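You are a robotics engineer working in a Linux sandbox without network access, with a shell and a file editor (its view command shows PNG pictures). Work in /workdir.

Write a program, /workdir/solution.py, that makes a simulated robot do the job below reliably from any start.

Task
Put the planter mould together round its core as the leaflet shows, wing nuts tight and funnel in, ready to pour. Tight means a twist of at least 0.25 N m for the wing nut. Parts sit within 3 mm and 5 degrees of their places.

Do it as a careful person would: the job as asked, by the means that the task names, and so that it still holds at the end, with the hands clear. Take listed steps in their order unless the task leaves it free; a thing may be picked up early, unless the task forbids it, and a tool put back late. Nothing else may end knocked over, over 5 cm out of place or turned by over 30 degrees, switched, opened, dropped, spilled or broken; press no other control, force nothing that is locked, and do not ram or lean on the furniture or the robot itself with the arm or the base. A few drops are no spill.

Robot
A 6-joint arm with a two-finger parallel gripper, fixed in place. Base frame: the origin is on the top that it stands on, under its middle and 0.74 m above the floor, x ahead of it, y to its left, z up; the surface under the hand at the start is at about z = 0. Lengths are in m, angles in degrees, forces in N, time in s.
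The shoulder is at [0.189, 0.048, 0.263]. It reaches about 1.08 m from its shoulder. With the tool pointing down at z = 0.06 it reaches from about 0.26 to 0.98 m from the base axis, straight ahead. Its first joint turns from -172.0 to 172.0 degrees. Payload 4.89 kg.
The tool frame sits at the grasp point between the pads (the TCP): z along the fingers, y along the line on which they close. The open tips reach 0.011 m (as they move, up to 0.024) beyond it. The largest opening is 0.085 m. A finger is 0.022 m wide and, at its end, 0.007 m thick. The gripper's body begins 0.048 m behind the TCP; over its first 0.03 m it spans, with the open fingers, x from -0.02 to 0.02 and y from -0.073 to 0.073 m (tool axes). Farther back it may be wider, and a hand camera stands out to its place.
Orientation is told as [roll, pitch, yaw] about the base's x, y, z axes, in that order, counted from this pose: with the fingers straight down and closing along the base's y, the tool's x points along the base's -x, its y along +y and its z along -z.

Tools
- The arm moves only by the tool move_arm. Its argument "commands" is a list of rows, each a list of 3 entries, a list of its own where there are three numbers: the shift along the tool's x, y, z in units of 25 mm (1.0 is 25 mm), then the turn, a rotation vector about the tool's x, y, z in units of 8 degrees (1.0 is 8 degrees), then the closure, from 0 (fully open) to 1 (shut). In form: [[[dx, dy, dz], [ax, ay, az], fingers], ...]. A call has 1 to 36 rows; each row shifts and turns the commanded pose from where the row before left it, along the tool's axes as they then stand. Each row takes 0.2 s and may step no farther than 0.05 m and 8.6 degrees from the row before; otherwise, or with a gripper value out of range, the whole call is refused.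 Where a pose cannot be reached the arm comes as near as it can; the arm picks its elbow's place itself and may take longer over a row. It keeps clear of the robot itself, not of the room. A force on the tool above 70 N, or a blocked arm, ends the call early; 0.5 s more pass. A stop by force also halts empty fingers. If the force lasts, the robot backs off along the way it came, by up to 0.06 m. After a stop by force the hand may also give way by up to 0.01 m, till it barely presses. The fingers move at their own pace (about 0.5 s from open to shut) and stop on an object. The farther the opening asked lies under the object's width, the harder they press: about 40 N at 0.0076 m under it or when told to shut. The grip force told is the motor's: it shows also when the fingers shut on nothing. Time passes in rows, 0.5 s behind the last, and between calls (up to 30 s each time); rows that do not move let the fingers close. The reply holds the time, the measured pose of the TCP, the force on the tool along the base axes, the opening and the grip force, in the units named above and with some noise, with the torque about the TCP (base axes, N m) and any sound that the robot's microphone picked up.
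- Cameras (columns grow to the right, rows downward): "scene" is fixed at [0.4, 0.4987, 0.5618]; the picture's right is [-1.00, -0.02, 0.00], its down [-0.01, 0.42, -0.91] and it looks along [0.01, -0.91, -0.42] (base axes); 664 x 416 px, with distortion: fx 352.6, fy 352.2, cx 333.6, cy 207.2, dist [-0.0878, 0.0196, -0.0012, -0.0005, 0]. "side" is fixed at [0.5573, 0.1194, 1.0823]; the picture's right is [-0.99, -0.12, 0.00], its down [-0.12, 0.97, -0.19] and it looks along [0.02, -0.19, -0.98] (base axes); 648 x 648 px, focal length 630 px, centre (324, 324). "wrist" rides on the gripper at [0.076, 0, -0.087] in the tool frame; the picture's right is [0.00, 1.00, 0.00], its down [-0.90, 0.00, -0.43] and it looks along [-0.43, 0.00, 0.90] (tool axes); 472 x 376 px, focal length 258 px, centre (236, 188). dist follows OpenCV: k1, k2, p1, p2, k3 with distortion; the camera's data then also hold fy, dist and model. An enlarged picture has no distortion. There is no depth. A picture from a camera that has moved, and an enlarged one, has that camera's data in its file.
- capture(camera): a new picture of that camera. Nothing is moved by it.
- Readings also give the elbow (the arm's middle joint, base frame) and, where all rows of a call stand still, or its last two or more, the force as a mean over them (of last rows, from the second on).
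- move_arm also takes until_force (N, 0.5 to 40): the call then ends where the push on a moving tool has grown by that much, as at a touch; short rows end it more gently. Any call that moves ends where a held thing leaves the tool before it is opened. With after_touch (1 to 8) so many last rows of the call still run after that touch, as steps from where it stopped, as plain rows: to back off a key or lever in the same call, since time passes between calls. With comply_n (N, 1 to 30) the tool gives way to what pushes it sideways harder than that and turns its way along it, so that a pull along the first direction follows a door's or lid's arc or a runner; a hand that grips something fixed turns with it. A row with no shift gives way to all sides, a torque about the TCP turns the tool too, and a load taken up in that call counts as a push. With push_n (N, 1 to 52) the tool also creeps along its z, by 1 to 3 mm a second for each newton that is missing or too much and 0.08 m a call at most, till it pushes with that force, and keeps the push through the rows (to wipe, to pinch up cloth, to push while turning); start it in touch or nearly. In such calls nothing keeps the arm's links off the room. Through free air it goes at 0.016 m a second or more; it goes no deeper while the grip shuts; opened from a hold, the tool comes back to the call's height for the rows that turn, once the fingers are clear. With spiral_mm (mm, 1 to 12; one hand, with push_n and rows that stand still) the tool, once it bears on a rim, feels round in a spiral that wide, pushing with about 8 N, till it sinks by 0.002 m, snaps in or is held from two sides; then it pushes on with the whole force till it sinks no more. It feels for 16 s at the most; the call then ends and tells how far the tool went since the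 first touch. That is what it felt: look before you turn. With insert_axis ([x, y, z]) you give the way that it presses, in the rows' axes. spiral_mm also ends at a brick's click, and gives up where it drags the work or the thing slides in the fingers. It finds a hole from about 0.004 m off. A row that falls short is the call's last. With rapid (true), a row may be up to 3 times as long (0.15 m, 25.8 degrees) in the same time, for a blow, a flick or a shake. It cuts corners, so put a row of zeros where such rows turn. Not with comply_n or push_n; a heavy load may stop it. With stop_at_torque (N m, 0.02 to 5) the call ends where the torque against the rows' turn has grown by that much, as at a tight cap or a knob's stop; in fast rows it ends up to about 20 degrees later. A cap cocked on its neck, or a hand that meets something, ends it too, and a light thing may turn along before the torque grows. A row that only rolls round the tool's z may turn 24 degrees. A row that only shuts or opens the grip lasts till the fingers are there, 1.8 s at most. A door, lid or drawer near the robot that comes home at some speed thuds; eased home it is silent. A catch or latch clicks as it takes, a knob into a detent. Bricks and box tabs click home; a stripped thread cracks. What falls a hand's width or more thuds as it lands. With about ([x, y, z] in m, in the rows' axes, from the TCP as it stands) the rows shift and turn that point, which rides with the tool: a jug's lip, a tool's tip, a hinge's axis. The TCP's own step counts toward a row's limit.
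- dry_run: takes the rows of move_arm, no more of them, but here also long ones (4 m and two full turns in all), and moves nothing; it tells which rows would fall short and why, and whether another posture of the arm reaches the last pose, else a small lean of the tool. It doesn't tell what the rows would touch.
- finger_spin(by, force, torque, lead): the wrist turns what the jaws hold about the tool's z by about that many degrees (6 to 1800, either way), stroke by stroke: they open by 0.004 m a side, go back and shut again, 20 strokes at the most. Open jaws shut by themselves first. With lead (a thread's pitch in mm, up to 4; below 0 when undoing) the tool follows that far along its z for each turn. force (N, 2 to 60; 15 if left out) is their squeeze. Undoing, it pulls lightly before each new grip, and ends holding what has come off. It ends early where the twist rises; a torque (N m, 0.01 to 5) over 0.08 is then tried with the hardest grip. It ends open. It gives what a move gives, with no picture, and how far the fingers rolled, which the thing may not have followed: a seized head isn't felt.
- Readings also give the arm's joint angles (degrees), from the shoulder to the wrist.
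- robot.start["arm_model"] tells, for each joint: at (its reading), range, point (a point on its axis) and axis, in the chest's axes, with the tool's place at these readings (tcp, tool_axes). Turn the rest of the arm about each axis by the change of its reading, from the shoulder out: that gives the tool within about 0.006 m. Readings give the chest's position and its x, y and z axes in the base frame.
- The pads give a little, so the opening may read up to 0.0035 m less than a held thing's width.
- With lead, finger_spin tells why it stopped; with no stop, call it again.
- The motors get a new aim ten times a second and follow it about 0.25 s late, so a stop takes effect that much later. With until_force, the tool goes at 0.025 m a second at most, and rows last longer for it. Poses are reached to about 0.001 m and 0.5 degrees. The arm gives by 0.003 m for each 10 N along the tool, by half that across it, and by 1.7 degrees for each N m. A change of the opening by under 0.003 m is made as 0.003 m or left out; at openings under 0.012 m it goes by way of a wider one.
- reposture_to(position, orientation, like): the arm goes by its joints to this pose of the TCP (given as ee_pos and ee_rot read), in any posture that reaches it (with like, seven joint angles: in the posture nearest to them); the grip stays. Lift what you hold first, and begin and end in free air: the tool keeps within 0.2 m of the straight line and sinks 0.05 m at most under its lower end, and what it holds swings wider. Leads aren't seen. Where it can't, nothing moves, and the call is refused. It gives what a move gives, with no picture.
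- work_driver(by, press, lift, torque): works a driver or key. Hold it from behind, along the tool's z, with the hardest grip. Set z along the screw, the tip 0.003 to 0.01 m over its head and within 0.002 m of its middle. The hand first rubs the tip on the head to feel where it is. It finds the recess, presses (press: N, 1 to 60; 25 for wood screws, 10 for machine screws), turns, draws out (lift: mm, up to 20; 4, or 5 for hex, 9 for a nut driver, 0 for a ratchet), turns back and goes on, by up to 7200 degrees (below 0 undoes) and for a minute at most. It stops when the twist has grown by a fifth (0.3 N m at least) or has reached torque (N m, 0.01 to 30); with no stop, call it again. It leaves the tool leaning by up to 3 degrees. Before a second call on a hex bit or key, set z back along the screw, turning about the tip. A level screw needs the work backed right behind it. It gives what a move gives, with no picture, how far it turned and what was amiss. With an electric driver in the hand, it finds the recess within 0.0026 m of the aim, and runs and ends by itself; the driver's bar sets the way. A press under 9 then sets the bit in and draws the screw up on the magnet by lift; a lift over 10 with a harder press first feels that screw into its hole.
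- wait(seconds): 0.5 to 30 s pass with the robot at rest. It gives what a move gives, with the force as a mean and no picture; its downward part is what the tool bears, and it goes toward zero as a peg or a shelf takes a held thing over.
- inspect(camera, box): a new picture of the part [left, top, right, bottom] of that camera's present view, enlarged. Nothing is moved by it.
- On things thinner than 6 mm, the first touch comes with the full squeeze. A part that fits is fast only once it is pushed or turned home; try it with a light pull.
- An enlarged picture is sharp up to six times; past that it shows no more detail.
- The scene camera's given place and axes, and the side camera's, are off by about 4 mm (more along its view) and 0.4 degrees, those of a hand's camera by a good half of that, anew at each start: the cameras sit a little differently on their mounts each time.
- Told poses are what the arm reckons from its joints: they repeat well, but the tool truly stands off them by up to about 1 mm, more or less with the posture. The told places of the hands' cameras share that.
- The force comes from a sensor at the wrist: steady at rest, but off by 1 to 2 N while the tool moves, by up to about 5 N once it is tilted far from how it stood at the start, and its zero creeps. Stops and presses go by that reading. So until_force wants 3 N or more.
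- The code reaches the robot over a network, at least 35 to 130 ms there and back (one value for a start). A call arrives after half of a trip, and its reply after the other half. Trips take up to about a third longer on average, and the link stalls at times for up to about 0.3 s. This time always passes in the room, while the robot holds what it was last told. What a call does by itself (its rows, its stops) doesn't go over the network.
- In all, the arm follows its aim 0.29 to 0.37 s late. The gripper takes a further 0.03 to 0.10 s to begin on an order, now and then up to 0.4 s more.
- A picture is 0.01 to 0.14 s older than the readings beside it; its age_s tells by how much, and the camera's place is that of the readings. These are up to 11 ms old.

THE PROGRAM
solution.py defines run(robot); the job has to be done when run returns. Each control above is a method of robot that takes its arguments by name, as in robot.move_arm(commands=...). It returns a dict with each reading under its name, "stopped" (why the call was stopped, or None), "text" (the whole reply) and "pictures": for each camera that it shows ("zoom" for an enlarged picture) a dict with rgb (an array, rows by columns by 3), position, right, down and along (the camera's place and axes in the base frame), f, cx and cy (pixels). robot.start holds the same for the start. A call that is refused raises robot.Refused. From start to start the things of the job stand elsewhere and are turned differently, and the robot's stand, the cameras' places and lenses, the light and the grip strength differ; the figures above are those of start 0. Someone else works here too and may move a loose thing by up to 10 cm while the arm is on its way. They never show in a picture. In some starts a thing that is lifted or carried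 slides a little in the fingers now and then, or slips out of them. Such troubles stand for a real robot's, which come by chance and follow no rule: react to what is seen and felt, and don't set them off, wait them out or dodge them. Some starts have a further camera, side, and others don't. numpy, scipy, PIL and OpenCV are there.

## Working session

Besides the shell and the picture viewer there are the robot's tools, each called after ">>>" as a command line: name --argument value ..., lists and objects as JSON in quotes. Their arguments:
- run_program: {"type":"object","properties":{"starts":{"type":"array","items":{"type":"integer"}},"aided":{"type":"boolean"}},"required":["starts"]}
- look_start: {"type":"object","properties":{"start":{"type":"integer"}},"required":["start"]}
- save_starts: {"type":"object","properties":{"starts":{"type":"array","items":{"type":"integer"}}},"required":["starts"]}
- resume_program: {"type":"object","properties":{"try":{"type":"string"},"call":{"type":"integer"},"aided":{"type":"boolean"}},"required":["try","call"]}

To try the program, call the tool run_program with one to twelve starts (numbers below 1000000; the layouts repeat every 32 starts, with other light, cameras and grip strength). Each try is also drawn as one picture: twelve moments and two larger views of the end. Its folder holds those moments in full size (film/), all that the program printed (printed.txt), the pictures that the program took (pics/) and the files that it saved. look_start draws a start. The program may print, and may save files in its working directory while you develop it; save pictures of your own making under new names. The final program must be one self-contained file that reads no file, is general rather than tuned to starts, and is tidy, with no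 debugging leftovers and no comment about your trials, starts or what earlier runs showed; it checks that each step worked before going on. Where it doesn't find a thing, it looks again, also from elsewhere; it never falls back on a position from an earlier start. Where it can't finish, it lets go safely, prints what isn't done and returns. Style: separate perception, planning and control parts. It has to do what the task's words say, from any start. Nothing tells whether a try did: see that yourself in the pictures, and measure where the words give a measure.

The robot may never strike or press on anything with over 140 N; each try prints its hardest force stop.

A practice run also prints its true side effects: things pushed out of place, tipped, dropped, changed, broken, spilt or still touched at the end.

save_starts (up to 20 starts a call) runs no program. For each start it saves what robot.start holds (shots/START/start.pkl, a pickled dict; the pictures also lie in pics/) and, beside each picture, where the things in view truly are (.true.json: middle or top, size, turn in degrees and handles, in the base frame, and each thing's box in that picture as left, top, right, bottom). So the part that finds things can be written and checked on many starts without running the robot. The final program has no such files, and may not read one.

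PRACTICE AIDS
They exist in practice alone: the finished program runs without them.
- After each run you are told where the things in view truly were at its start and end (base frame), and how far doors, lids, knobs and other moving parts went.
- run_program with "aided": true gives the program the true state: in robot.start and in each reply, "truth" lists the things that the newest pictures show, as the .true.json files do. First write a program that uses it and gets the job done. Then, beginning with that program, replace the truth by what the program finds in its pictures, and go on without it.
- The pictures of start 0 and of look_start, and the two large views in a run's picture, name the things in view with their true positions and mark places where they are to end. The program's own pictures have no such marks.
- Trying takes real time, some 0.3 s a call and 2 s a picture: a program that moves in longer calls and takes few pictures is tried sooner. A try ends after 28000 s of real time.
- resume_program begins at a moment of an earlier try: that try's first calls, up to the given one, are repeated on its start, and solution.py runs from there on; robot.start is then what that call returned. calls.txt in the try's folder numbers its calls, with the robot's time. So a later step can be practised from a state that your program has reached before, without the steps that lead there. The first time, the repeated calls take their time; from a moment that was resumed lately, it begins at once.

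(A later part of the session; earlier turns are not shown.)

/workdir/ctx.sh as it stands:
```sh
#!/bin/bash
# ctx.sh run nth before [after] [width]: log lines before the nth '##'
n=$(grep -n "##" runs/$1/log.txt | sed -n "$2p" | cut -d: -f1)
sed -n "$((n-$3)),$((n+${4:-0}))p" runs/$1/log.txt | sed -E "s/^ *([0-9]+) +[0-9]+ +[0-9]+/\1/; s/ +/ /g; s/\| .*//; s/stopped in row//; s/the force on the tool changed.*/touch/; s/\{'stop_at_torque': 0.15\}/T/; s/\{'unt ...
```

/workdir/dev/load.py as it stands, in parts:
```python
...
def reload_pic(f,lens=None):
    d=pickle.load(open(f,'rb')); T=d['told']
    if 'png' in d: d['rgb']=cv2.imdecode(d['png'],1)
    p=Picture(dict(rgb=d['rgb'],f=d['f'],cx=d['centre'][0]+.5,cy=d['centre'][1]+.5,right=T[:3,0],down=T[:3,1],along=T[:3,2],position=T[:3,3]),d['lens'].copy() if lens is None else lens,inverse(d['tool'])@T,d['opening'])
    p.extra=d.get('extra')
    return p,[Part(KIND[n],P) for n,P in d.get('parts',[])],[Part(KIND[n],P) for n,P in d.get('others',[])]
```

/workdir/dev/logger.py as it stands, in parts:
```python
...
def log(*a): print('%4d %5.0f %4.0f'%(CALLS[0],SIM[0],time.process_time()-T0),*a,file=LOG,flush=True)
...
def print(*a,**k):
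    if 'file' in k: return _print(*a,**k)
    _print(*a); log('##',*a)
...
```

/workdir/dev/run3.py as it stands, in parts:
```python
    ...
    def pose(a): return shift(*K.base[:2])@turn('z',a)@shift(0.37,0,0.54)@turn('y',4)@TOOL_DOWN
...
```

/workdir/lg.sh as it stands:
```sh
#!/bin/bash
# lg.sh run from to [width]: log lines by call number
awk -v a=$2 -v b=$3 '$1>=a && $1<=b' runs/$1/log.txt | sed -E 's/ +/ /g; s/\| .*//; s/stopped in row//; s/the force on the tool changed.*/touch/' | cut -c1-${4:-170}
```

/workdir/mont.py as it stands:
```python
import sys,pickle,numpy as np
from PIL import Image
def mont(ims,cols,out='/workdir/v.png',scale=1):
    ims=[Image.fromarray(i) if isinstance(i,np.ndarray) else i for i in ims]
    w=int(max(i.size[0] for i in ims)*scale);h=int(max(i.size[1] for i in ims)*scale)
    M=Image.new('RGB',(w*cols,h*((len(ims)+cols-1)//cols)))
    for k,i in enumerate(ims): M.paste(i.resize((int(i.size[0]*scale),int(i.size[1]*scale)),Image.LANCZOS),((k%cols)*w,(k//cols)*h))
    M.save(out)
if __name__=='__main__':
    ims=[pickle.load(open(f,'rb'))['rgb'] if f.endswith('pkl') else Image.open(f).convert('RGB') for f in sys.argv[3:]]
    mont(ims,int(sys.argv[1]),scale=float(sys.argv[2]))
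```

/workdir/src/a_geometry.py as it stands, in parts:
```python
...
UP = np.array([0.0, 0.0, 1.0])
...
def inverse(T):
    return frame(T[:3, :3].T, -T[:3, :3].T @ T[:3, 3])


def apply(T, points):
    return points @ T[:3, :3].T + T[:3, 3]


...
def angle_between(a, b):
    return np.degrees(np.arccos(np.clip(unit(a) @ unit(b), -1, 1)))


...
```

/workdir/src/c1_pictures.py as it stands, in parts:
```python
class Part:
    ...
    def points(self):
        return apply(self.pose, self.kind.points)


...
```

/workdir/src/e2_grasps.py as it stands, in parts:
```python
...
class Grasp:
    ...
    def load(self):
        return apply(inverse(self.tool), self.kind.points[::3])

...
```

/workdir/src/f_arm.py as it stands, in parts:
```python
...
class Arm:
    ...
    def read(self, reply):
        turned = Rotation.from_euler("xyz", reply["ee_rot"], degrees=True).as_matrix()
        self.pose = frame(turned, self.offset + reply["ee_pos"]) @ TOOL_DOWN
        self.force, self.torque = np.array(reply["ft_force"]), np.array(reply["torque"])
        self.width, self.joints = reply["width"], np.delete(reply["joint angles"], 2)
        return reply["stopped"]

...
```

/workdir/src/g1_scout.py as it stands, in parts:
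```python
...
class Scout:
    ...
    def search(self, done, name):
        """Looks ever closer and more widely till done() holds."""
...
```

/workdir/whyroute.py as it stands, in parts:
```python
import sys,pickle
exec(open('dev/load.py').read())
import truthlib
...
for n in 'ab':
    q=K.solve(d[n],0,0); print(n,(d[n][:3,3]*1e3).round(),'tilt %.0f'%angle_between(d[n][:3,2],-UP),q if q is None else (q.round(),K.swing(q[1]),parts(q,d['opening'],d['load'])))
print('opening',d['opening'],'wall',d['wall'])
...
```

```bash
cd /workdir; bash ctx.sh 020_start4 1 8 12 330; echo; grep -n "70" runs/020_start{4,9}/log.txt | grep -i "force\|TEXT" | cut -c1-400
```

```text
80 observed o049 eye [ 123. -162. 298.] foreign 791 
80 plan width 12 slant 15 tilt 15>15 final effort 16
82 fit o050 pick core 0.78/0.79 [-0.2 -0. 0.2 0. 0. 0. ]
83 mv 7 U8 z87.8 [ 0.3 0.4 0.7 -0. -0.1 0.2] F [-0.1 0. 0.7] Tz -0.01 w32.4 q6 -51 
84 mv 6 U8 z67.6 [ 0.1 0.7 0.4 -0.1 -0.2 0.4] F [ 0.2 -0.5 0.9] Tz -0.02 w32.4 q6 -52 
85 mv 1 z67.7 [ 0.1 1. 0.5 -0.1 -0.2 0. ] F [0.1 0. 0.9] Tz -0.01 w12.0 q6 -52 
86 mv 4 z88.0 [ 0. 1. 0.2 -0. -0.2 -0. ] F [-0.2 0.1 0.1] Tz -0.02 w12.0 q6 -52 STOP the arm fell short
86 TEXT out of reach, approached as far as the arm can: row 4 (row 4: the arm would meet the robot's body; short by 0.005 m and 0.0 degrees) q [-83. -2. 155. 144. 102. -52.] want [ 172. -213. 92.]
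86 ## stopped with the core: the arm fell short.
87 mv 7 z88.0 [ 0. 0.9 -0.3 -0.1 -0.2 0. ] F [-0.3 0. -0.1] Tz -0.03 w12.0 q6 -52 STOP the arm fell short
87 TEXT out of reach, approached as far as the arm can: row 1 (row 1: the arm would meet the robot's body; short by 0.018 m and 0.0 degrees) q [-83. -2. 155. 144. 102. -52.] want [ 172. -213. 217.]
87 ## stopped with the core: the arm fell short
88 mv 6 U5 z67.4 [ 0.1 0.5 -0.2 -0.1 -0.2 0. ] F [ 0. -0.1 0.7] Tz 0.00 w12.0 q6 -52 STOP  6: touch
89 mv 1 z67.4 [ 0.1 0.6 -0.2 -0.1 -0.2 0. ] F [0.2 0. 0.8] Tz 0.00 w31.6 q6 -52 
91 == ADVANCE core
92 see [ 168. -211. 30.] 0.28 True tilt 20
94 rec o051 0.88 core@169,-211,31 y0 r0 like 0.96
95 rec o052 0.12 wing@341,-204,8 y-83 r2 like 0.63
96 observed o053 eye [ 167. -248. 304.] foreign 705 
96 plan width 12 slant 15 tilt 15>15 final effort 18
98 fit o054 pick core 0.92 [-0.1 0. -0.1 0. 0. 0. ]

runs/020_start4/log.txt:233: 251   370   49    mv 19 {'until_force': 8} z118.0 off [-0.3  0.4  2.7  0.3  0.  -0. ] F [-0.2  0.6  4.3] Tz 0.01 w6.4 q6 85 
runs/020_start4/log.txt:369: 403   642   61    TEXT mean force: [-0.67, 1.42, 4.51] / stops so far: 1, the hardest at 70 N / stopped in row 1: the force on the tool passed its limit at 70 N (the readings are from after the stop); the commanded pose is now the measured one q [ -76.   68.   45.  110.   82. -116.] want [ 425. -781.   26.]
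runs/020_start4/log.txt:393: 424   680   66    TEXT mean force: [0.79, -0.96, 7.33] / stops so far: 1, the hardest at 70 N q [-80.  74.  32.  91.  71.  52.] want [ 416. -772.   26.]
runs/020_start4/log.txt:395: 425   682   66    TEXT mean force: [0.75, 0.01, 0.75] / stops so far: 1, the hardest at 70 N q [-80.  74.  32.  91.  71.  52.] want [ 416. -772.   26.]
runs/020_start4/log.txt:404: 432   707   76    mv 9 {'until_force': 8} z44.5 off [-0.1  0.7 -0.7  0.4  0.4  0.2] F [0.  0.6 0.9] Tz 0.01 w56.4 q6 -141 
runs/020_start4/log.txt:405: 433   708   76    mv 5 {'until_force': 8} z26.2 off [-0.4  1.1  0.1  0.5  0.1  0.4] F [ 0.  -0.1  0.6] Tz 0.03 w56.4 q6 -141 
runs/020_start4/log.txt:506: 549   912   80    TEXT stops so far: 1, the hardest at 70 N q [-37.  10. 116. 126.  90. -30.] want [ 537. -198.  210.]
runs/020_start9/log.txt:57:  70   108   21    mv 7 {'until_force': 8} z49.5 off [-0.2 -0.5  2.3  0.1 -0.2 -0.2] F [-0.5  0.   3.8] Tz -0.02 w49.9 q6 93 
runs/020_start9/log.txt:242: 270   417   47    mv 8 {'until_force': 8} z45.4 off [ 0.3  0.2  0.2  0.2 -0.  -0.3] F [-0.1 -0.6  0.4] Tz 0.01 w56.9 q6 160 
runs/020_start9/log.txt:342: 385   622   52    TEXT mean force: [2.1, 0.92, 10.06] / stops so far: 1, the hardest at 70 N / stopped in row 1: the force on the tool passed its limit at 70 N (the readings are from after the stop); the commanded pose is now the measured one q [-95.  22. 152. 175.  98. -29.] want [ 134. -304.   23.]
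```

```bash
cd /workdir; bash ctx.sh 020_start4 3 6 62 150
```

```text
276 == ADVANCE wing nut
277 see [ 24. -695. 8.] 0.28 True tilt 20
279 rec o119 0.52 wing@27,-698,8 y130 r2 like 0.62
279 observed o120 eye [ 57. -680. 282.] foreign 705 
279 plan width 42 slant 75 tilt 22>75 final effort 106
281 fit o121 pick wing 0.56/0.77 [-0.7 -0.5 -0.8 10.2 7.8 -1.6]
281 ## the wing nut lies otherwise than planned for.
282 == ADVANCE wing nut
283 see [ 26. -699. 7.] 0.28 True tilt 20
285 rec o122 0.76 wing@26,-699,8 y128 r1 like 0.85
285 observed o123 eye [ -24. -745. 275.] foreign 705 
285 plan width 42 slant 73 tilt 24>73 final effort 102
287 fit o124 pick wing 0.89 [ 0.4 0.6 -0.8 0.7 -0. 0.1]
288 mv 9 U8 z44.4 [ 0.5 0.4 0.2 -0.4 -0.2 -0.4] F [-0.4 0.6 0.7] Tz 0.02 w56.8 q6 -138 
289 mv 6 U8 z25.4 [-0.1 0.6 -0.3 -0.5 -0.1 -0.2] F [-0.2 0.5 0.1] Tz 0.01 w56.8 q6 -139 
290 mv 1 z25.4 [ 0. 0.5 -0.3 0. -0. -0.2] F [-0.4 0.6 0.3] Tz -0.01 w42.0 q6 -139 
294 fit o125 held wing 0.79/0.83 [ 0.3 0.8 -0.5 -0.7 0.5 1.6]
295 fit o126 locate_mould plat 0.78/0.80 [-0.5 -0.1 0.2 0. 0. -0.2]
296 mv 1 z155.4 [-0.3 0.8 -0.5 -0.3 -0. -0.3] F [ 1.9 -0.2 1.3] Tz 0.13 w42.0 q6 -164 
297 mv 1 z156.3 [ 0.4 1.1 -0.1 -0.3 0. -0.2] F [ 1.8 -0.6 1.6] Tz 0.16 w42.0 q6 -164 
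298 mv 1 z156.3 [ 0. 1. 0.3 -0.4 0.1 -0.2] F [ 1.9 -0.6 1.8] Tz 0.16 w42.0 q6 -164 
299 mv 8 U8 z144.3 [ 0.3 1. 0. -0.3 -0.4 -0.3] F [ 1.5 -0.8 2.4] Tz 0.13 w42.0 q6 -165 STOP  8: touch
299 lowered 8 [ 0.3 0. 1.3 0.1 -0.5 -0.1]
300 mv 1 z144.2 [ 0.3 1. -0.1 -0.3 -0.4 -0.2] F [ 1.5 -0.7 1.5] Tz 0.15 w56.0 q6 -165 
304 fit o127 locate_mould plat 0.90 [ 0.3 -0.5 0.1 0. 0. 0.2]
305 nut o128 [(0.79), (0.39), (0.35)] [ 0.3 0.1 0.4 -1.3 -0.8 -0. ]
306 mv 1 z189.7 [-1.2 -0.2 -0.8 0.3 0.2 0.3] F [-0.1 -0.1 0.1] Tz 0.01 w52.8 q6 -14 
307 mv 8 U8 z151.3 [-0.8 -0.4 0.4 0.2 0.1 0.3] F [-0.4 0.2 0.2] Tz 0.02 w52.8 q6 -14 
308 mv 1 z150.1 [-0.7 -0.7 0.3 0.1 0.1 0.3] F [-0.5 0.3 0.3] Tz 0.02 w52.8 q6 -14 
309 mv 1 z150.0 [-0.7 -0.6 0.2 0.2 0.1 0.4] F [0.4 0. 0.5] Tz 0.01 w52.8 q6 -25 
310 mv 1 z150.1 [-1.2 -0.9 0.3 0. 0.1 0.4] F [-2.3 -1.5 0.4] Tz -0.01 w18.8 q6 -25 
311 mv 1 z149.8 [-1.2 -0.9 1.5 0.1 0. 0.4] F [-0.9 0.1 2.8] Tz 0.00 w18.8 q6 -25 
312 mv 10 T z149.2 [-2.3 -0.1 0.9 0.3 0.5 0.4] F [-2.7 -0.5 3.5] Tz 0.05 w18.8 q6 90 
313 mv 1 z149.2 [-2.3 -0.1 0.9 0.3 0.4 0.4] F [0.1 0.1 0.5] Tz 0.00 w54.4 q6 90 
314 mv 1 z150.1 [-1. 0.2 0.3 0.3 0.5 0.4] F [-0.1 -0.1 0.4] Tz 0.00 w54.4 q6 90 
316 mv 1 z150.2 [-0.8 0.1 0.4 0.1 0. 0.4] F [0.1 0.4 0.7] Tz 0.00 w18.8 q6 -90 
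317 mv 1 z150.2 [-0.8 0.1 1.9 0.1 0. 0.4] F [-0.1 1.7 5.2] Tz 0.01 w18.8 q6 -90 
318 mv 16 T z148.5 [-1.5 0. 0.2 0.3 0.2 0.2] F [-3.2 -1.2 0.5] Tz 0.04 w18.8 q6 90 
319 mv 1 z148.5 [-0.5 0.3 0.2 0.3 0.2 0.1] F [-0.3 0.2 0.2] Tz 0.00 w54.4 q6 90 
320 mv 1 z149.4 [-1.3 0.1 -0.4 0.3 0.2 0.1] F [-0.2 -0.1 0.1] Tz -0.01 w54.4 q6 90 
322 mv 1 z149.4 [-1.1 0.1 -0.4 0.1 0. 0.3] F [-0.2 2. 0.4] Tz 0.00 w18.8 q6 -90 
323 mv 1 z149.4 [-1.1 0.1 1.1 0.1 0. 0.3] F [-0.2 1.4 2.9] Tz 0.01 w18.8 q6 -90 
324 mv 16 T z148.1 [-0.6 -0.1 -0.2 0.3 0.2 0.1] F [ 0.1 -0.3 -0.2] Tz 0.04 w18.8 q6 90 
325 mv 1 z148.1 [-0.6 -0.1 -0.2 0.2 0.2 0.1] F [ 0. 0.2 -0.1] Tz 0.00 w54.4 q6 90 
326 mv 1 z149.9 [-0.7 0.2 0.1 0.3 0.2 0.1] F [-0.1 0. 0. ] Tz 0.01 w54.4 q6 90 
328 mv 1 z150.1 [-1.2 -0. 0.3 0.3 -0. 0.2] F [0.1 0.3 0.5] Tz -0.01 w18.8 q6 -90 
329 mv 1 z150.0 [-1.2 -0. 1.7 0.3 -0. 0.2] F [0.2 0.7 3. ] Tz -0.01 w18.8 q6 -90 
330 mv 16 T z149.5 [-0.8 -0. 1.2 0.3 0.4 0. ] F [0.3 0.1 2.8] Tz 0.04 w18.8 q6 90 
331 mv 1 z148.2 [-0.6 0.1 -0.1 0.3 0.4 0.5] F [-0.2 0. 0. ] Tz 0.00 w53.6 q6 90 
332 mv 1 z149.9 [-0.5 0. 0.1 0.3 0.4 0.5] F [0.3 0.2 0.1] Tz 0.00 w53.6 q6 90 
334 mv 1 z150.1 [-0.7 -0.2 0.3 0.3 -0. 0.3] F [-0.3 0.6 0.9] Tz 0.00 w18.4 q6 -90 
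335 mv 1 z150.1 [-0.7 -0.2 1.8 0.3 -0. 0.3] F [-0.3 0.9 2.7] Tz -0.01 w18.4 q6 -90 
336 mv 15 T z149.6 [-0.8 -0.1 1.3 0.1 0.3 0.1] F [0.6 0.7 3. ] Tz 0.05 w18.4 q6 90 
337 mv 1 z148.5 [-1. 0.1 0.2 0.1 0.3 0.5] F [-0.2 0.1 0.2] Tz 0.01 w54.4 q6 90 
338 mv 1 z149.9 [-0.9 -0. 0.1 0.1 0.3 0.5] F [0. 0.3 0.1] Tz 0.01 w54.4 q6 90 
340 mv 1 z150.1 [-0.8 -0.1 0.3 0.1 0.1 0.4] F [0.2 0. 0.6] Tz 0.00 w18.4 q6 -90 
341 mv 1 z150.1 [-0.8 -0.1 1.8 0.1 0.1 0.4] F [0.1 1.2 5.1] Tz -0.01 w18.4 q6 -90 
342 mv 15 T z149.7 [-1. -0.2 1.4 0.1 0.1 0.3] F [-0.1 0.7 2.8] Tz 0.05 w18.4 q6 90 
343 mv 1 z148.2 [-1.2 -0.2 -0.1 0.1 0.1 0.3] F [0. 0.1 0. ] Tz 0.01 w54.0 q6 90 
344 mv 1 z149.8 [-1.2 -0.1 -0. 0.2 0.2 0.3] F [-0.3 -0.1 0. ] Tz 0.00 w54.0 q6 90 
346 mv 1 z150.0 [-1.1 -0.1 0.2 0.1 0. 0.4] F [-0.5 0.7 0.7] Tz 0.02 w18.4 q6 -90 
347 mv 1 z150.0 [-1.1 -0.1 1.7 0.1 0. 0.4] F [-0.3 1.1 2.9] Tz 0.01 w18.4 q6 -90 
348 mv 16 T z149.8 [-1. -0.2 1.5 0.2 0.3 0.2] F [-0.1 0.3 2.8] Tz 0.05 w17.2 q6 90 
349 mv 1 z148.6 [-0.9 -0. 0.3 0.2 0.3 0.7] F [-0.1 0.3 0.9] Tz 0.01 w54.0 q6 90 
350 mv 1 z149.4 [-1. -0.3 -0.4 0.2 0.3 0.7] F [ 0. -0.2 0.3] Tz 0.01 w54.0 q6 90 
352 mv 1 z149.9 [-0.8 -0.3 0.1 0.2 0. 0.5] F [-0.6 0.3 0.1] Tz 0.00 w16.8 q6 -90 
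353 mv 1 z149.9 [-0.8 -0.3 1.6 0.2 0. 0.5] F [-0.4 0.9 2.4] Tz 0.00 w16.8 q6 -90 
354 mv 15 T z149.3 [-1.2 -0.3 1. 0.2 0.3 0.4] F [-0.1 0.5 2.9] Tz 0.05 w16.8 q6 90 
355 mv 1 z148.4 [-1.3 -0.2 0.1 0.2 0.3 0.3] F [-0.1 0.1 0.1] Tz 0.01 w54.0 q6 90 
```

```bash
cd /workdir; bash lg.sh 020_start4 394 440 190 | grep -v "rec \|observed\|see \|ADVANCE"; echo; bash lg.sh 020_start9 378 392 190| grep -v "rec \|observed\|see \|ADVANCE"
```

```text
 394 627 58 fit o129 locate_mould plat 0.89 [ 0.4 -0. -0. 0. 0. 0. ]
 395 627 58 nut o130 [(0.76), (0.38), (0.35)] [ 0.3 0.2 -7. 0. 0.3 0. ]
 398 631 60 plan width 42 slant 89 tilt 8>89 final effort 24
 400 637 61 fit o133 pick wing 0.76/0.73 [ 0.1 0.1 -0.1 -0.3 -0.9 -0.1]
 401 640 61 mv 9 {'until_force': 8} z44.1 off [ 0.4 1. -1. 0.4 0.2 0.1] F [-0.1 0.1 0.7] Tz 0.03 w56.8 q6 -116 
 402 642 61 mv 5 {'until_force': 8} z25.4 off [-0.1 1.1 -0.8 0.4 0.2 0.2] F [0.1 0.3 0.3] Tz 0.02 w56.8 q6 -116 
 403 642 61 mv 1 z25.8 off [ 0.4 0.7 -0.4 0.3 0.1 0.2] F [-0.1 0.1 0.3] Tz 0.03 w21.6 q6 -116 STOP  1: the force on the tool passed its limit at 
 403 642 61 TEXT mean force: [-0.67, 1.42, 4.51] / stops so far: 1, the hardest at 70 N /  1: the force on the tool passed its limit at 70 N (the readings are from after the stop); the comma
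 404 644 61 mv 1 z26.5 off [0.3 0.9 0.3 0.3 0.1 0.2] F [-0.3 0.1 0.4] Tz 0.02 w56.0 q6 -116 
 404 644 61 ## Trying again: the fingers did not close on the wing nut as planned.
 409 647 63 plan width 42 slant 69 tilt 28>69 final effort 21
 411 652 63 fit o137 pick wing 0.77/0.77 [ 0.3 0.1 -0.5 -1.7 -0.8 -0.5]
 412 654 63 mv 8 {'until_force': 8} z43.9 off [ 0.2 0.8 -0. 0.2 0.2 0.1] F [0.3 0. 1.1] Tz 0.03 w56.0 q6 -127 
 413 656 63 mv 5 {'until_force': 8} z26.7 off [0.3 0.5 0.5 0.4 0.5 0.3] F [0.3 0.1 0.6] Tz 0.04 w56.0 q6 -127 
 414 658 63 mv 1 z27.5 off [ 0. 0.3 1.3 0.3 -0. 0.2] F [-0.1 -0.2 3.2] Tz 0.04 w16.8 q6 -127 
 415 659 63 mv 1 z26.3 off [-0.3 0.3 0.1 0.3 -0. 0.2] F [ 0.5 -0.2 0.6] Tz 0.06 w55.6 q6 -127 
 415 659 63 ## Trying again: the fingers did not close on the wing nut as planned.
 419 664 65 plan width 42 slant 72 tilt 24>72 final effort 57
 421 674 66 fit o140 pick wing 0.84/0.86 [-0.4 -0.8 -0.4 0.5 0.3 0.8]
 422 677 66 mv 9 {'until_force': 8} z44.3 off [-0.2 0.9 -0.1 0.1 0.2 -0.1] F [ 0.4 -0.1 0.9] Tz 0.04 w55.6 q6 52 
 423 678 66 mv 5 {'until_force': 8} z26.2 off [-0.1 0.8 -0.1 0.2 0.4 -0.1] F [ 0.4 -0.4 0.8] Tz 0.05 w55.6 q6 52 
 424 680 66 mv 1 z31.6 off [-0.2 -1. 5.3 -0. -0. 0.2] F [ 1.1 -1.8 10.2] Tz 0.02 w17.6 q6 52 
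 424 680 66 TEXT mean force: [0.79, -0.96, 7.33] / stops so far: 1, the hardest at 70 N q [-80. 74. 32. 91. 71. 52.] want [ 416. -772. 26.]
 425 682 66 mv 1 z31.5 off [-0.2 -1. 5.2 -0.1 -0.1 0.2] F [0.8 0.4 0.4] Tz 0.03 w56.4 q6 52 
 425 682 66 TEXT mean force: [0.75, 0.01, 0.75] / stops so far: 1, the hardest at 70 N q [-80. 74. 32. 91. 71. 52.] want [ 416. -772. 26.]
 425 682 66 ## Trying again: the fingers did not close on the wing nut as planned.
 429 688 75 NO ROUTE [ 412. -765. 50.] [ 80. -510. 153.] [np.float64(24.6), np.float64(11.1)]
 429 688 76 plan width 42 slant 89 tilt 8>89 final effort 63
 431 704 76 fit o143 pick wing 0.79/0.79 [-0.1 0.2 0. 0. -0.1 0.5]
 432 707 76 mv 9 {'until_force': 8} z44.5 off [-0.1 0.7 -0.7 0.4 0.4 0.2] F [0. 0.6 0.9] Tz 0.01 w56.4 q6 -141 
 433 708 76 mv 5 {'until_force': 8} z26.2 off [-0.4 1.1 0.1 0.5 0.1 0.4] F [ 0. -0.1 0.6] Tz 0.03 w56.4 q6 -141 
 434 710 76 mv 1 z28.8 off [ 0.8 0.8 2.7 0.1 -0.2 0.4] F [1. 0.4 6.5] Tz 0.00 w17.2 q6 -142 
 435 712 76 mv 1 z28.7 off [ 0.8 0.8 2.6 0.1 -0.2 0.4] F [0. 0.1 0.2] Tz 0.01 w56.0 q6 -142 
 435 712 76 ## Trying again: the fingers did not close on the wing nut as planned.
 439 715 77 plan width 42 slant 0 tilt 0>0 final effort 11

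 380 611 52 plan width 42 slant 101 tilt 4>101 final effort 112
 382 616 52 fit o122 pick wing 0.76/0.83 [-0.1 -0.3 -1.4 -2.5 6.4 0.9]
 383 619 52 mv 8 {'until_force': 8} z43.5 off [ 0.4 0.6 0.4 0.2 -0.1 -0.1] F [0.5 0.1 0.5] Tz 0.02 w54.5 q6 -28 
 384 621 52 mv 6 {'until_force': 8} z24.8 off [ 0.1 0.5 1.8 -0.2 0. -0.2] F [ 0.7 -0.6 4.9] Tz -0.02 w54.7 q6 -28 
 385 622 52 mv 1 z25.8 off [0. 0. 0. 0. 0. 0.] F [0.3 0.3 7. ] Tz 0.01 w42.5 q6 -29 STOP  1: the force on the tool passed its limit at 
 385 622 52 TEXT mean force: [2.1, 0.92, 10.06] / stops so far: 1, the hardest at 70 N /  1: the force on the tool passed its limit at 70 N (the readings are from after the stop); the comman
 390 632 53 fit o123 held wing 0.76/0.75 [ 0.5 -0.2 -0.6 -0.3 -0.6 0.7]
 391 632 53 fit o124 locate_mould plat 0.84/0.77 [-0.2 -0.1 0.2 0. 0. -0.2]
 392 634 53 mv 1 z152.1 off [-0.2 -0.1 -0.4 0.1 -0.1 0.2] F [-1.5 -3.8 0.3] Tz -0.39 w42.5 q6 3 
```

```bash
cd /workdir; cat > t.py <<'E'
exec(open('dev/load.py').read())
import glob,re
for s in range(2,14):
    L=open(f'runs/020_start{s}/log.txt').read().split('\n')
    for i,l in enumerate(L):
        m=re.search(r'fit (o\d+) pick wing (\S+)',l)
        if not m: continue
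        pic,parts,others=reload_pic(f'runs/020_start{s}/{m[1]}_pick.pkl')
        p=parts[0]; T=inverse(p.pose)@pic.tool
        y=T[:3,1]*np.sign(T[0,1])
        nxt=[re.sub(r' +',' ',x) for x in L[i+1:i+5]]
        g=next((x for x in nxt if 'mv 1 ' in x),nxt[0])
        print(s,m[1],m[2],'closing',y.round(2),'roll %.0f'%np.degrees(np.arcsin(p.pose[2,0])),'z%.1f'%(apply(p.pose,np.array([0,0,.0145]))[2]*1e3),'low %.1f'%(p.points[:,2].min()*1e3),'tilt %.0f'%angle_between(pic.tool[:3,2],-UP),'|',re.sub(r'.*mv 1 (z\S+).* F (\[.*\]).* (w\S+).*',r'\1 \2 \3',g)[:70])
E
python3 t.py
```

```text
3 o136 0.79/0.79 closing [ 1.   -0.01 -0.  ] roll 0 z6.7 low -1.2 tilt 8 | z24.3 [-1.1 0.2 0.2] w42.1
3 o145 0.82/0.84 closing [1.   0.02 0.01] roll -1 z6.8 low -1.1 tilt 0 | z24.2 [-1.1 -0.1 0.5] w42.1
4 o121 0.56/0.77 closing [ 1.   -0.01 -0.03] roll 0 z7.0 low -0.9 tilt 22 |  281 425 54 ## Trying again: the wing nut lies otherwise than planned 
4 o124 0.89 closing [ 1.   -0.03  0.01] roll 1 z7.1 low -0.8 tilt 24 | z25.4 [-0.4 0.6 0.3] w42.0
4 o133 0.76/0.73 closing [ 0.97  0.25 -0.03] roll -15 z7.4 low -0.5 tilt 8 | z25.8 [-0.1 0.1 0.3] w21.6
4 o137 0.77/0.77 closing [ 0.97  0.24 -0.04] roll -14 z7.1 low -0.7 tilt 28 | z27.5 [-0.1 -0.2 3.2] w16.8
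4 o140 0.84/0.86 closing [ 0.96  0.27 -0.02] roll -16 z7.2 low -1.0 tilt 24 | z31.6 [ 1.1 -1.8 10.2] w17.6
4 o143 0.79/0.79 closing [ 0.95  0.23 -0.24] roll -15 z7.3 low -0.6 tilt 8 | z28.8 [1. 0.4 6.5] w17.2
4 o146 0.78/0.79 closing [1. 0. 0.] roll 0 z13.3 low -1.2 tilt 0 | z28.4 [0.1 0.4 0.8] w42.0
6 o122 0.60/0.72 closing [ 0.99 -0.11  0.02] roll 6 z5.0 low -2.6 tilt 4 | z28.9 [-0.4 0.1 13.6] w28.4
6 o125 0.78/0.78 closing [ 0.97  0.25 -0.02] roll -14 z7.1 low -0.7 tilt 36 | z25.9 [ 2. 0.8 -0.5] w41.6
6 o134 0.72/0.73 closing [ 1.   -0.02  0.01] roll 1 z7.1 low -0.8 tilt 8 | z25.2 [ 0.9 -0.4 -0.7] w42.0
7 o122 0.91 closing [1.   0.01 0.  ] roll -0 z6.8 low -1.1 tilt 30 | z26.1 [-1.2 1.1 -1.1] w42.0
7 o131 0.80/0.80 closing [ 0.97 -0.25  0.03] roll 14 z7.2 low -0.6 tilt 24 | z26.9 [0.6 1.7 0.7] w41.7
7 o154 0.75/0.76 closing [ 0.97 -0.25  0.04] roll 15 z7.2 low -0.6 tilt 26 | z32.5 [-2.9 1.8 13.3] w30.4
7 o159 0.78/0.76 closing [ 0.95  0.3  -0.02] roll -17 z7.0 low -1.8 tilt 4 | z24.6 [-0.4 1. 1.8] w42.0
8 o112 0.84/0.85 closing [0.94 0.27 0.19] roll -15 z6.5 low -1.4 tilt 8 | z24.8 [ 0.6 -0.7 0.7] w42.5
8 o121 0.73/0.73 closing [ 1. -0. -0.] roll 0 z6.7 low -1.2 tilt 22 | z26.8 [-0.7 -0.2 0.7] w41.9
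9 o112 0.77/0.77 closing [ 1.   -0.03 -0.  ] roll 2 z7.0 low -0.9 tilt 12 | z24.9 [ 0.7 -0.3 0.4] w42.0
9 o122 0.76/0.83 closing [1.   0.07 0.01] roll -4 z6.3 low -1.6 tilt 4 | z25.8 [0.3 0.3 7. ] w42.5
10 o116 0.79/0.80 closing [1.   0.   0.01] roll -0 z7.4 low -0.4 tilt 8 | z26.0 [ 0. -0.1 0.2] w42.0
10 o126 0.69/0.66 closing [1.   0.01 0.01] roll -1 z6.8 low -1.0 tilt 10 | z25.7 [-0.1 0.3 2.1] w42.0
11 o122 0.84/0.87 closing [ 0.98 -0.04 -0.22] roll 1 z7.4 low -0.5 tilt 50 | z24.9 [-0.5 -3.5 5.9] w43.1
11 o132 0.76/0.77 closing [1. 0. 0.] roll -0 z7.0 low -0.9 tilt 12 | z25.4 [-0.5 0.8 0.2] w42.0
12 o112 0.78/0.78 closing [ 1.    0.03 -0.  ] roll -2 z7.6 low -0.2 tilt 0 | z24.7 [-0.7 0.5 0.6] w42.0
13 o114 0.75/0.75 closing [ 0.96  0.27 -0.01] roll -16 z7.2 low -1.0 tilt 12 | z26.0 [-0.1 0.6 -0.5] w42.2
13 o124 0.77/0.75 closing [ 1. -0.  0.] roll 0 z7.0 low -0.9 tilt 16 | z27.1 [ 0.3 -0.2 0.1] w42.2
```

```bash
cd /workdir; python3 mont.py 4 0.7 runs/020_start4/o{133,137,140,143}_pick.jpg
```

```text
(no output)
```

View /workdir/v.png

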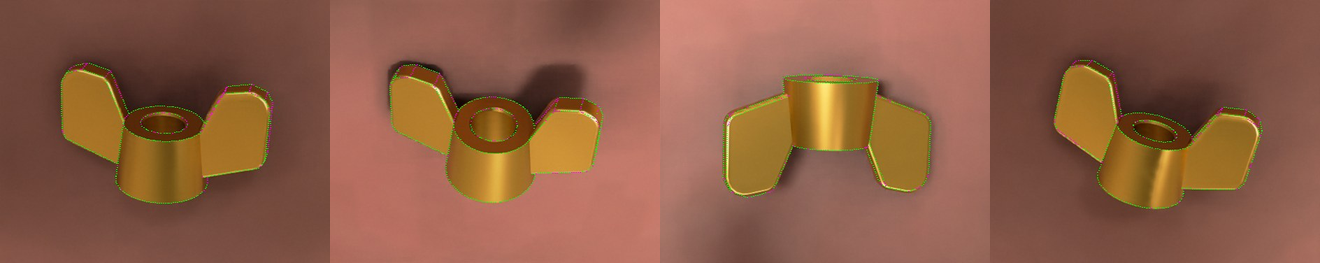

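```bash
cd /workdir; ls runs/020_start9/o12*jpg; python3 mont.py 3 0.8 runs/020_start9/o121_wide.jpg runs/020_start9/o122_pick.jpg runs/020_start9/o123_held.jpg; cat > t2.py <<'E'
exec(open('dev/load.py').read())
pic,parts,others=reload_pic('runs/020_start9/o122_pick.pkl')
print(parts[0].pose.round(3),pic.tool.round(3),pic.extra['before'][0].round(3))
d=pickle.load(open('runs/020_start9/stop385.pkl','rb')); print(d['pose'].round(4))
E
python3 t2.py
```

```text
runs/020_start9/o120_rec.jpg
runs/020_start9/o121_wide.jpg
runs/020_start9/o122_pick.jpg
runs/020_start9/o123_held.jpg
runs/020_start9/o124_locate_mould.jpg
runs/020_start9/o125_locate_mould.jpg
runs/020_start9/o126_nut.jpg
runs/020_start9/o127_locate_mould.jpg
runs/020_start9/o128_nut.jpg
runs/020_start9/o129_rec.jpg
[[-0.91 -0.11 -0.39  0.14]
 [-0.4   0.07  0.91 -0.32]
 [-0.07  0.99 -0.11  0.01]
 [ 0.    0.    0.    1.  ]] [[-0.39  0.92 -0.03  0.13]
 [ 0.92  0.39  0.06 -0.31]
 [ 0.07  0.   -1.    0.08]
 [ 0.    0.    0.    1.  ]] [[-0.9  -0.22 -0.36  0.14]
 [-0.38  0.04  0.92 -0.32]
 [-0.19  0.97 -0.12  0.01]
 [ 0.    0.    0.    1.  ]]
[[-0.39  0.91 -0.13  0.13]
 [ 0.92  0.4   0.01 -0.3 ]
 [ 0.06 -0.12 -0.99  0.03]
 [ 0.    0.    0.    1.  ]]
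```

View /workdir/v.png

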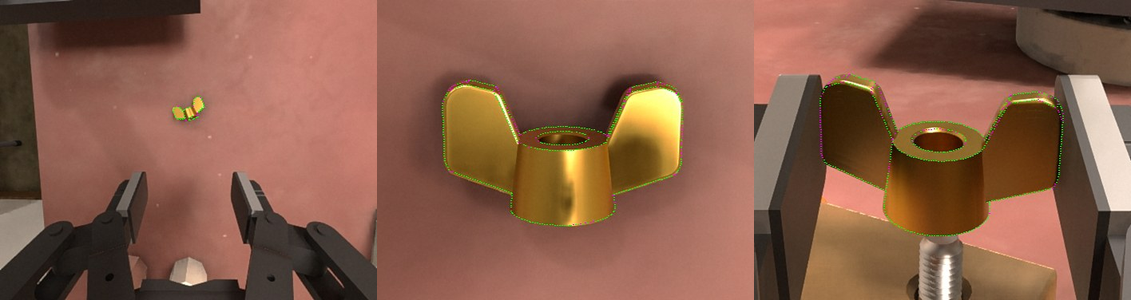

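```bash
cd /workdir; bash ctx.sh 020_start7 1 14 50 150 | grep -v "observed\|ADVANCE"
```

```text
381 see [ 135. -764. 8.] 0.28 True tilt 1
383 rec o129 0.68 wing@135,-764,8 y-65 r3 like 0.91
383 plan width 42 slant 72 tilt 24>72 final effort 189
385 fit o131 pick wing 0.80/0.80 [ 0.2 0.7 -0.2 1.2 -0.3 0.2]
386 mv 8 U8 z43.4 [ 0.6 0.2 -1.1 0.2 -0.2 -0.2] F [ 0. 0.8 -0.9] Tz 0.01 w56.4 q6 -129 
387 mv 5 U8 z26.6 [ 0.7 0.3 -0.8 -0. -0.1 0.1] F [ 1.3 0.6 -1.6] Tz 0.04 w56.4 q6 -129 
388 mv 1 z26.9 [ 0.7 -0. -0.5 0.3 0.3 0.2] F [0.6 1.7 0.7] Tz -0.01 w41.7 q6 -129 
392 fit o132 held wing 0.80/0.79 [ 0.2 -0. -0.5 -0.4 0.3 -0.4]
393 fit o133 locate_mould plat 0.63/0.68 [-0.3 0.7 0.1 0. 0. 0. ]
394 mv 1 z155.8 [ 0.6 -0.4 -0.2 0. 0. 0. ] F [-0.9 2.9 -3.2] Tz 0.17 w41.7 q6 -7 
395 mv 1 z156.6 [ 0.9 -0.2 0.3 0. -0.4 -0. ] F [-1.7 2.3 -2.2] Tz 0.05 w41.7 q6 -8 
396 mv 1 z155.5 [ 0.7 -1. -0.2 -0.1 -0.1 -0.1] F [-1.3 2.8 -2.4] Tz 0.14 w41.7 q6 -7 
397 mv 8 U8 z145.6 [ 0.9 -0.4 0. 0. -0.2 -0.5] F [-3.1 2.5 -1.4] Tz -0.08 w17.7 q6 -7 STOP  8: touch
397 ## the wing nut slipped out of the fingers.
399 mv 15 z220.4 [ 0.3 -0.5 0.7 -0.1 -0.4 -0.3] F [ 0.4 0.1 -0.9] Tz 0.00 w54.4 q6 -16 heard: thud
400 mv 1 z190.3 [ 0.5 -0.4 0.6 -0.1 -0.4 -0.3] F [ 0.6 0. -0.2] Tz 0.01 w54.4 q6 -17 
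401 fit o134 locate_mould plat 0.68/0.80 [ 6.7 -6.7 1.4 0. 0. -2.2]
404 fit o135 locate_mould plat 0.81/0.83 [-0. -0.4 -0.2 0. 0. 0. ]
407 fit o136 locate_mould plat 0.85 [ 0.1 -0.2 -0.1 0. 0. -0.1]
408 ## the wing nut is not on its stud.
409 sweep 0.3 False
410 see [ 410. -151. 0.] 0.3 True tilt 0
412 rec o137 0.06 wing@405,-171,8 y-8 r3 like 0.47
413 rec o138 0.00 none at [ 132. -167.] 
414 rec o139 0.00 none at [ 666. -294.] 
416 see [ 613. -930. 0.] 0.3 True tilt 40
418 rec o141 0.17 core@596,-924,17 y-24 r1 like 0.64
419 rec o142 0.00 none at [ 621. -1049.] 
421 see [ 682. -295. 0.] 0.3 True tilt 35
423 rec o144 0.00 none at [ 658. -294.] 
425 sweep 0.42 True
426 see [ 520. -245. 0.] 0.42 True tilt 0
428 rec o146 0.06 wing@386,-147,8 y-106 r1 like 0.51
429 rec o147 0.00 none at [ 677. -294.] 
430 rec o148 0.13 wing@388,-406,8 y-130 r2 like 0.45
431 see [ 486. -539. 0.] 0.42 True tilt 0
433 rec o150 0.62 wing@379,-402,8 y127 r3 like 0.88
434 see [ 379. -402. 8.] 0.28 True tilt 0
436 rec o152 0.77 wing@380,-402,8 y126 r3 like 0.93
436 plan width 42 slant 71 tilt 26>71 final effort 202
438 fit o154 pick wing 0.75/0.76 [-0.2 0.2 -0.6 -0.3 -1.2 0.5]
439 mv 9 U8 z43.9 [ 0.3 -0.2 -0.4 0.1 0.4 0.2] F [ 0.6 0.1 -0.8] Tz -0.04 w54.4 q6 90 
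440 mv 5 U8 z26.8 [-0.3 0.2 0.3 0. 0.3 0.2] F [ 0.5 0.1 -1.2] Tz -0.02 w54.4 q6 89 
441 mv 1 z32.5 [-0. 0.7 6. -0.5 0.1 0.3] F [-2.9 1.8 13.3] Tz -0.10 w30.4 q6 89 
441 TEXT mean force: [-0.75, 1.46, 4.52] q [-54. 36. 121. 159. 115. 89.] want [ 384. -398. 27.]
442 mv 1 z35.8 [ 0.5 1.2 9.3 -0.4 -0.1 0.3] F [ 0.9 0.2 -1.1] Tz -0.02 w55.6 q6 89 
442 TEXT mean force: [1.06, 0.12, 0.51] q [-54. 35. 121. 158. 115. 89.] want [ 384. -398. 27.]
442 ## the fingers did not close on the wing nut as planned.
444 see [ 380. -402. 8.] 0.28 True tilt 0
446 rec o155 0.09 wing@424,-119,8 y179 r3 like 0.66
447 rec o156 0.14 core@544,-272,17 y-59 r1 like 0.63
448 rec o157 0.80 wing@382,-399,8 y121 r2 like 0.93
448 plan width 42 slant 101 tilt 4>101 final effort 158
450 fit o159 pick wing 0.78/0.76 [ 0.2 0.2 -0.7 -1.6 -1.2 1.2]
```

```bash
cd /workdir; bash ctx.sh 020_start12 1 12 40 190
```

```text
242 fit o109 confirm clam 0.87 [-0.3 -0.1 0.6 0.1 -0. 0.1]
242 == ADVANCE wing nut
243 see [ 270. -700. 8.] 0.28 True tilt 0
245 rec o110 0.78 wing@270,-700,7 y-102 r1 like 0.90
245 observed o111 eye [ 235. -640. 279.] foreign 361 
245 plan width 42 slant 98 tilt 0>98 final effort 44
247 fit o112 pick wing 0.78/0.78 [-0.1 -0.2 0.6 -1.4 1.3 0. ]
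248 mv 8 U8 z44.2 [ 0.3 1.4 -0.5 0.2 0.1 -0. ] F [-0.2 1.1 0.7] Tz 0.00 w56.8 q6 -72 
249 mv 5 U8 z24.7 [ 0.2 1.2 -0.5 0.4 0. -0. ] F [-0.7 0.7 0.7] Tz 0.01 w56.8 q6 -72 
250 mv 1 z24.7 [ 0.2 1.3 -0.5 0.4 0. -0. ] F [-0.7 0.5 0.6] Tz 0.01 w42.0 q6 -72 
254 fit o113 held wing 0.73/0.75 [-0. -0.1 -0.5 -0.1 -0.2 2. ]
255 fit o114 locate_mould plat 0.00/0.00 FAIL [0. 0. 0. 0. 0. 0.]
255 ## the mould is not where it was seen.
256 mv 1 z163.2 [ 0.2 1. -0.9 0.2 0.3 -0.2] F [-2. -0.1 0.5] Tz -0.14 w42.0 q6 -9 
259 mv 11 U5 z24.5 [-0.1 -0.6 1.3 0. 0. 0. ] F [-0.3 1. 3.6] Tz 0.00 w42.0 q6 -72 
260 mv 1 z23.2 [-0.3 -0.7 -0. 0.3 0.3 -0. ] F [-0.3 0.3 0.5] Tz 0.00 w56.0 q6 -72 
262 == ADVANCE wing nut
262 sweep 0.3 False
263 see [ 311. -212. 0.] 0.3 True tilt 0
265 rec o115 0.13 clam@289,-189,17 y90 r1 like 0.42
265 observed o116 eye [ 237. -219. 292.] lost foreign 368 
266 see [ 554. -973. 0.] 0.3 True tilt 35
268 rec o117 0.15 core@547,-972,17 y-26 r1 like 0.63
269 rec o118 0.00 none at [ 570. -1099.] 
269 observed o119 eye [ 452. -885. 266.] lost foreign 347 
269 sweep 0.42 True
270 see [ 470. -835. 0.] 0.42 True tilt 20
272 rec o120 0.14 core@543,-972,17 y-16 r1 like 0.68
273 rec o121 0.27 core@190,-656,17 y-71 r1 like 0.61
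274 rec o122 0.00 none at [ 581. -1079.] 
274 observed o123 eye [ 372. -804. 407.] lost foreign 393 
275 see [ 465. -533. 0.] 0.42 True tilt 0
277 rec o124 0.17 core@151,-482,17 y-167 r1 like 0.85
278 rec o125 0.18 wing@328,-237,8 y-114 r3 like 0.53
278 observed o126 eye [ 402. -614. 406.] lost foreign 466 
279 see [ 45. -595. 0.] 0.42 True tilt 20
281 rec o127 0.46 side@86,-575,33 y-176 r0 like 0.72
281 rec o128 0.43 plat@120,-575,67 y105 r0 like 0.76
282 rec o129 0.00 none at [ 98. -168.] 
282 observed o130 eye [ 89. -624. 415.] lost foreign 1489 
283 see [ -12. -980. 0.] 0.42 True tilt 20
284 observed o131 eye [ -82. -903. 407.] lost foreign 1489 
285 see [ 320. -108. 0.] 0.42 True tilt 0
287 rec o132 0.09 wing@319,-195,8 y178 r2 like 0.54
288 rec o133 0.11 wing@140,-51,8 y87 r3 like 0.52
288 observed o134 eye [ 304. -210. 408.] lost foreign 1346 
289 see [ 492. -335. 0.] 0.42 True tilt 0
292 rec o135 0.13 wing@326,-237,8 y-170 r2 like 0.49
292 observed o136 eye [ 431. -253. 407.] lost foreign 1345 
293 see [ 159. -353. 0.] 0.42 True tilt 0
295 rec o137 0.27 side@133,-570,13 y114 r1 like 0.76
296 rec o138 0.09 wing@293,-230,8 y158 r3 like 0.52
296 observed o139 eye [ 159. -249. 407.] lost foreign 1261 
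```

```bash
cd /workdir; python3 mont.py 3 0.9 runs/020_start12/o113_held.jpg runs/020_start12/o114_locate_mould.jpg runs/020_start12/o128_rec.jpg runs/020_start7/o132_held.jpg runs/020_start7/o133_locate_mould.jpg runs/020_start7/o134_locate_mould.jpg
```

```text
(no output)
```

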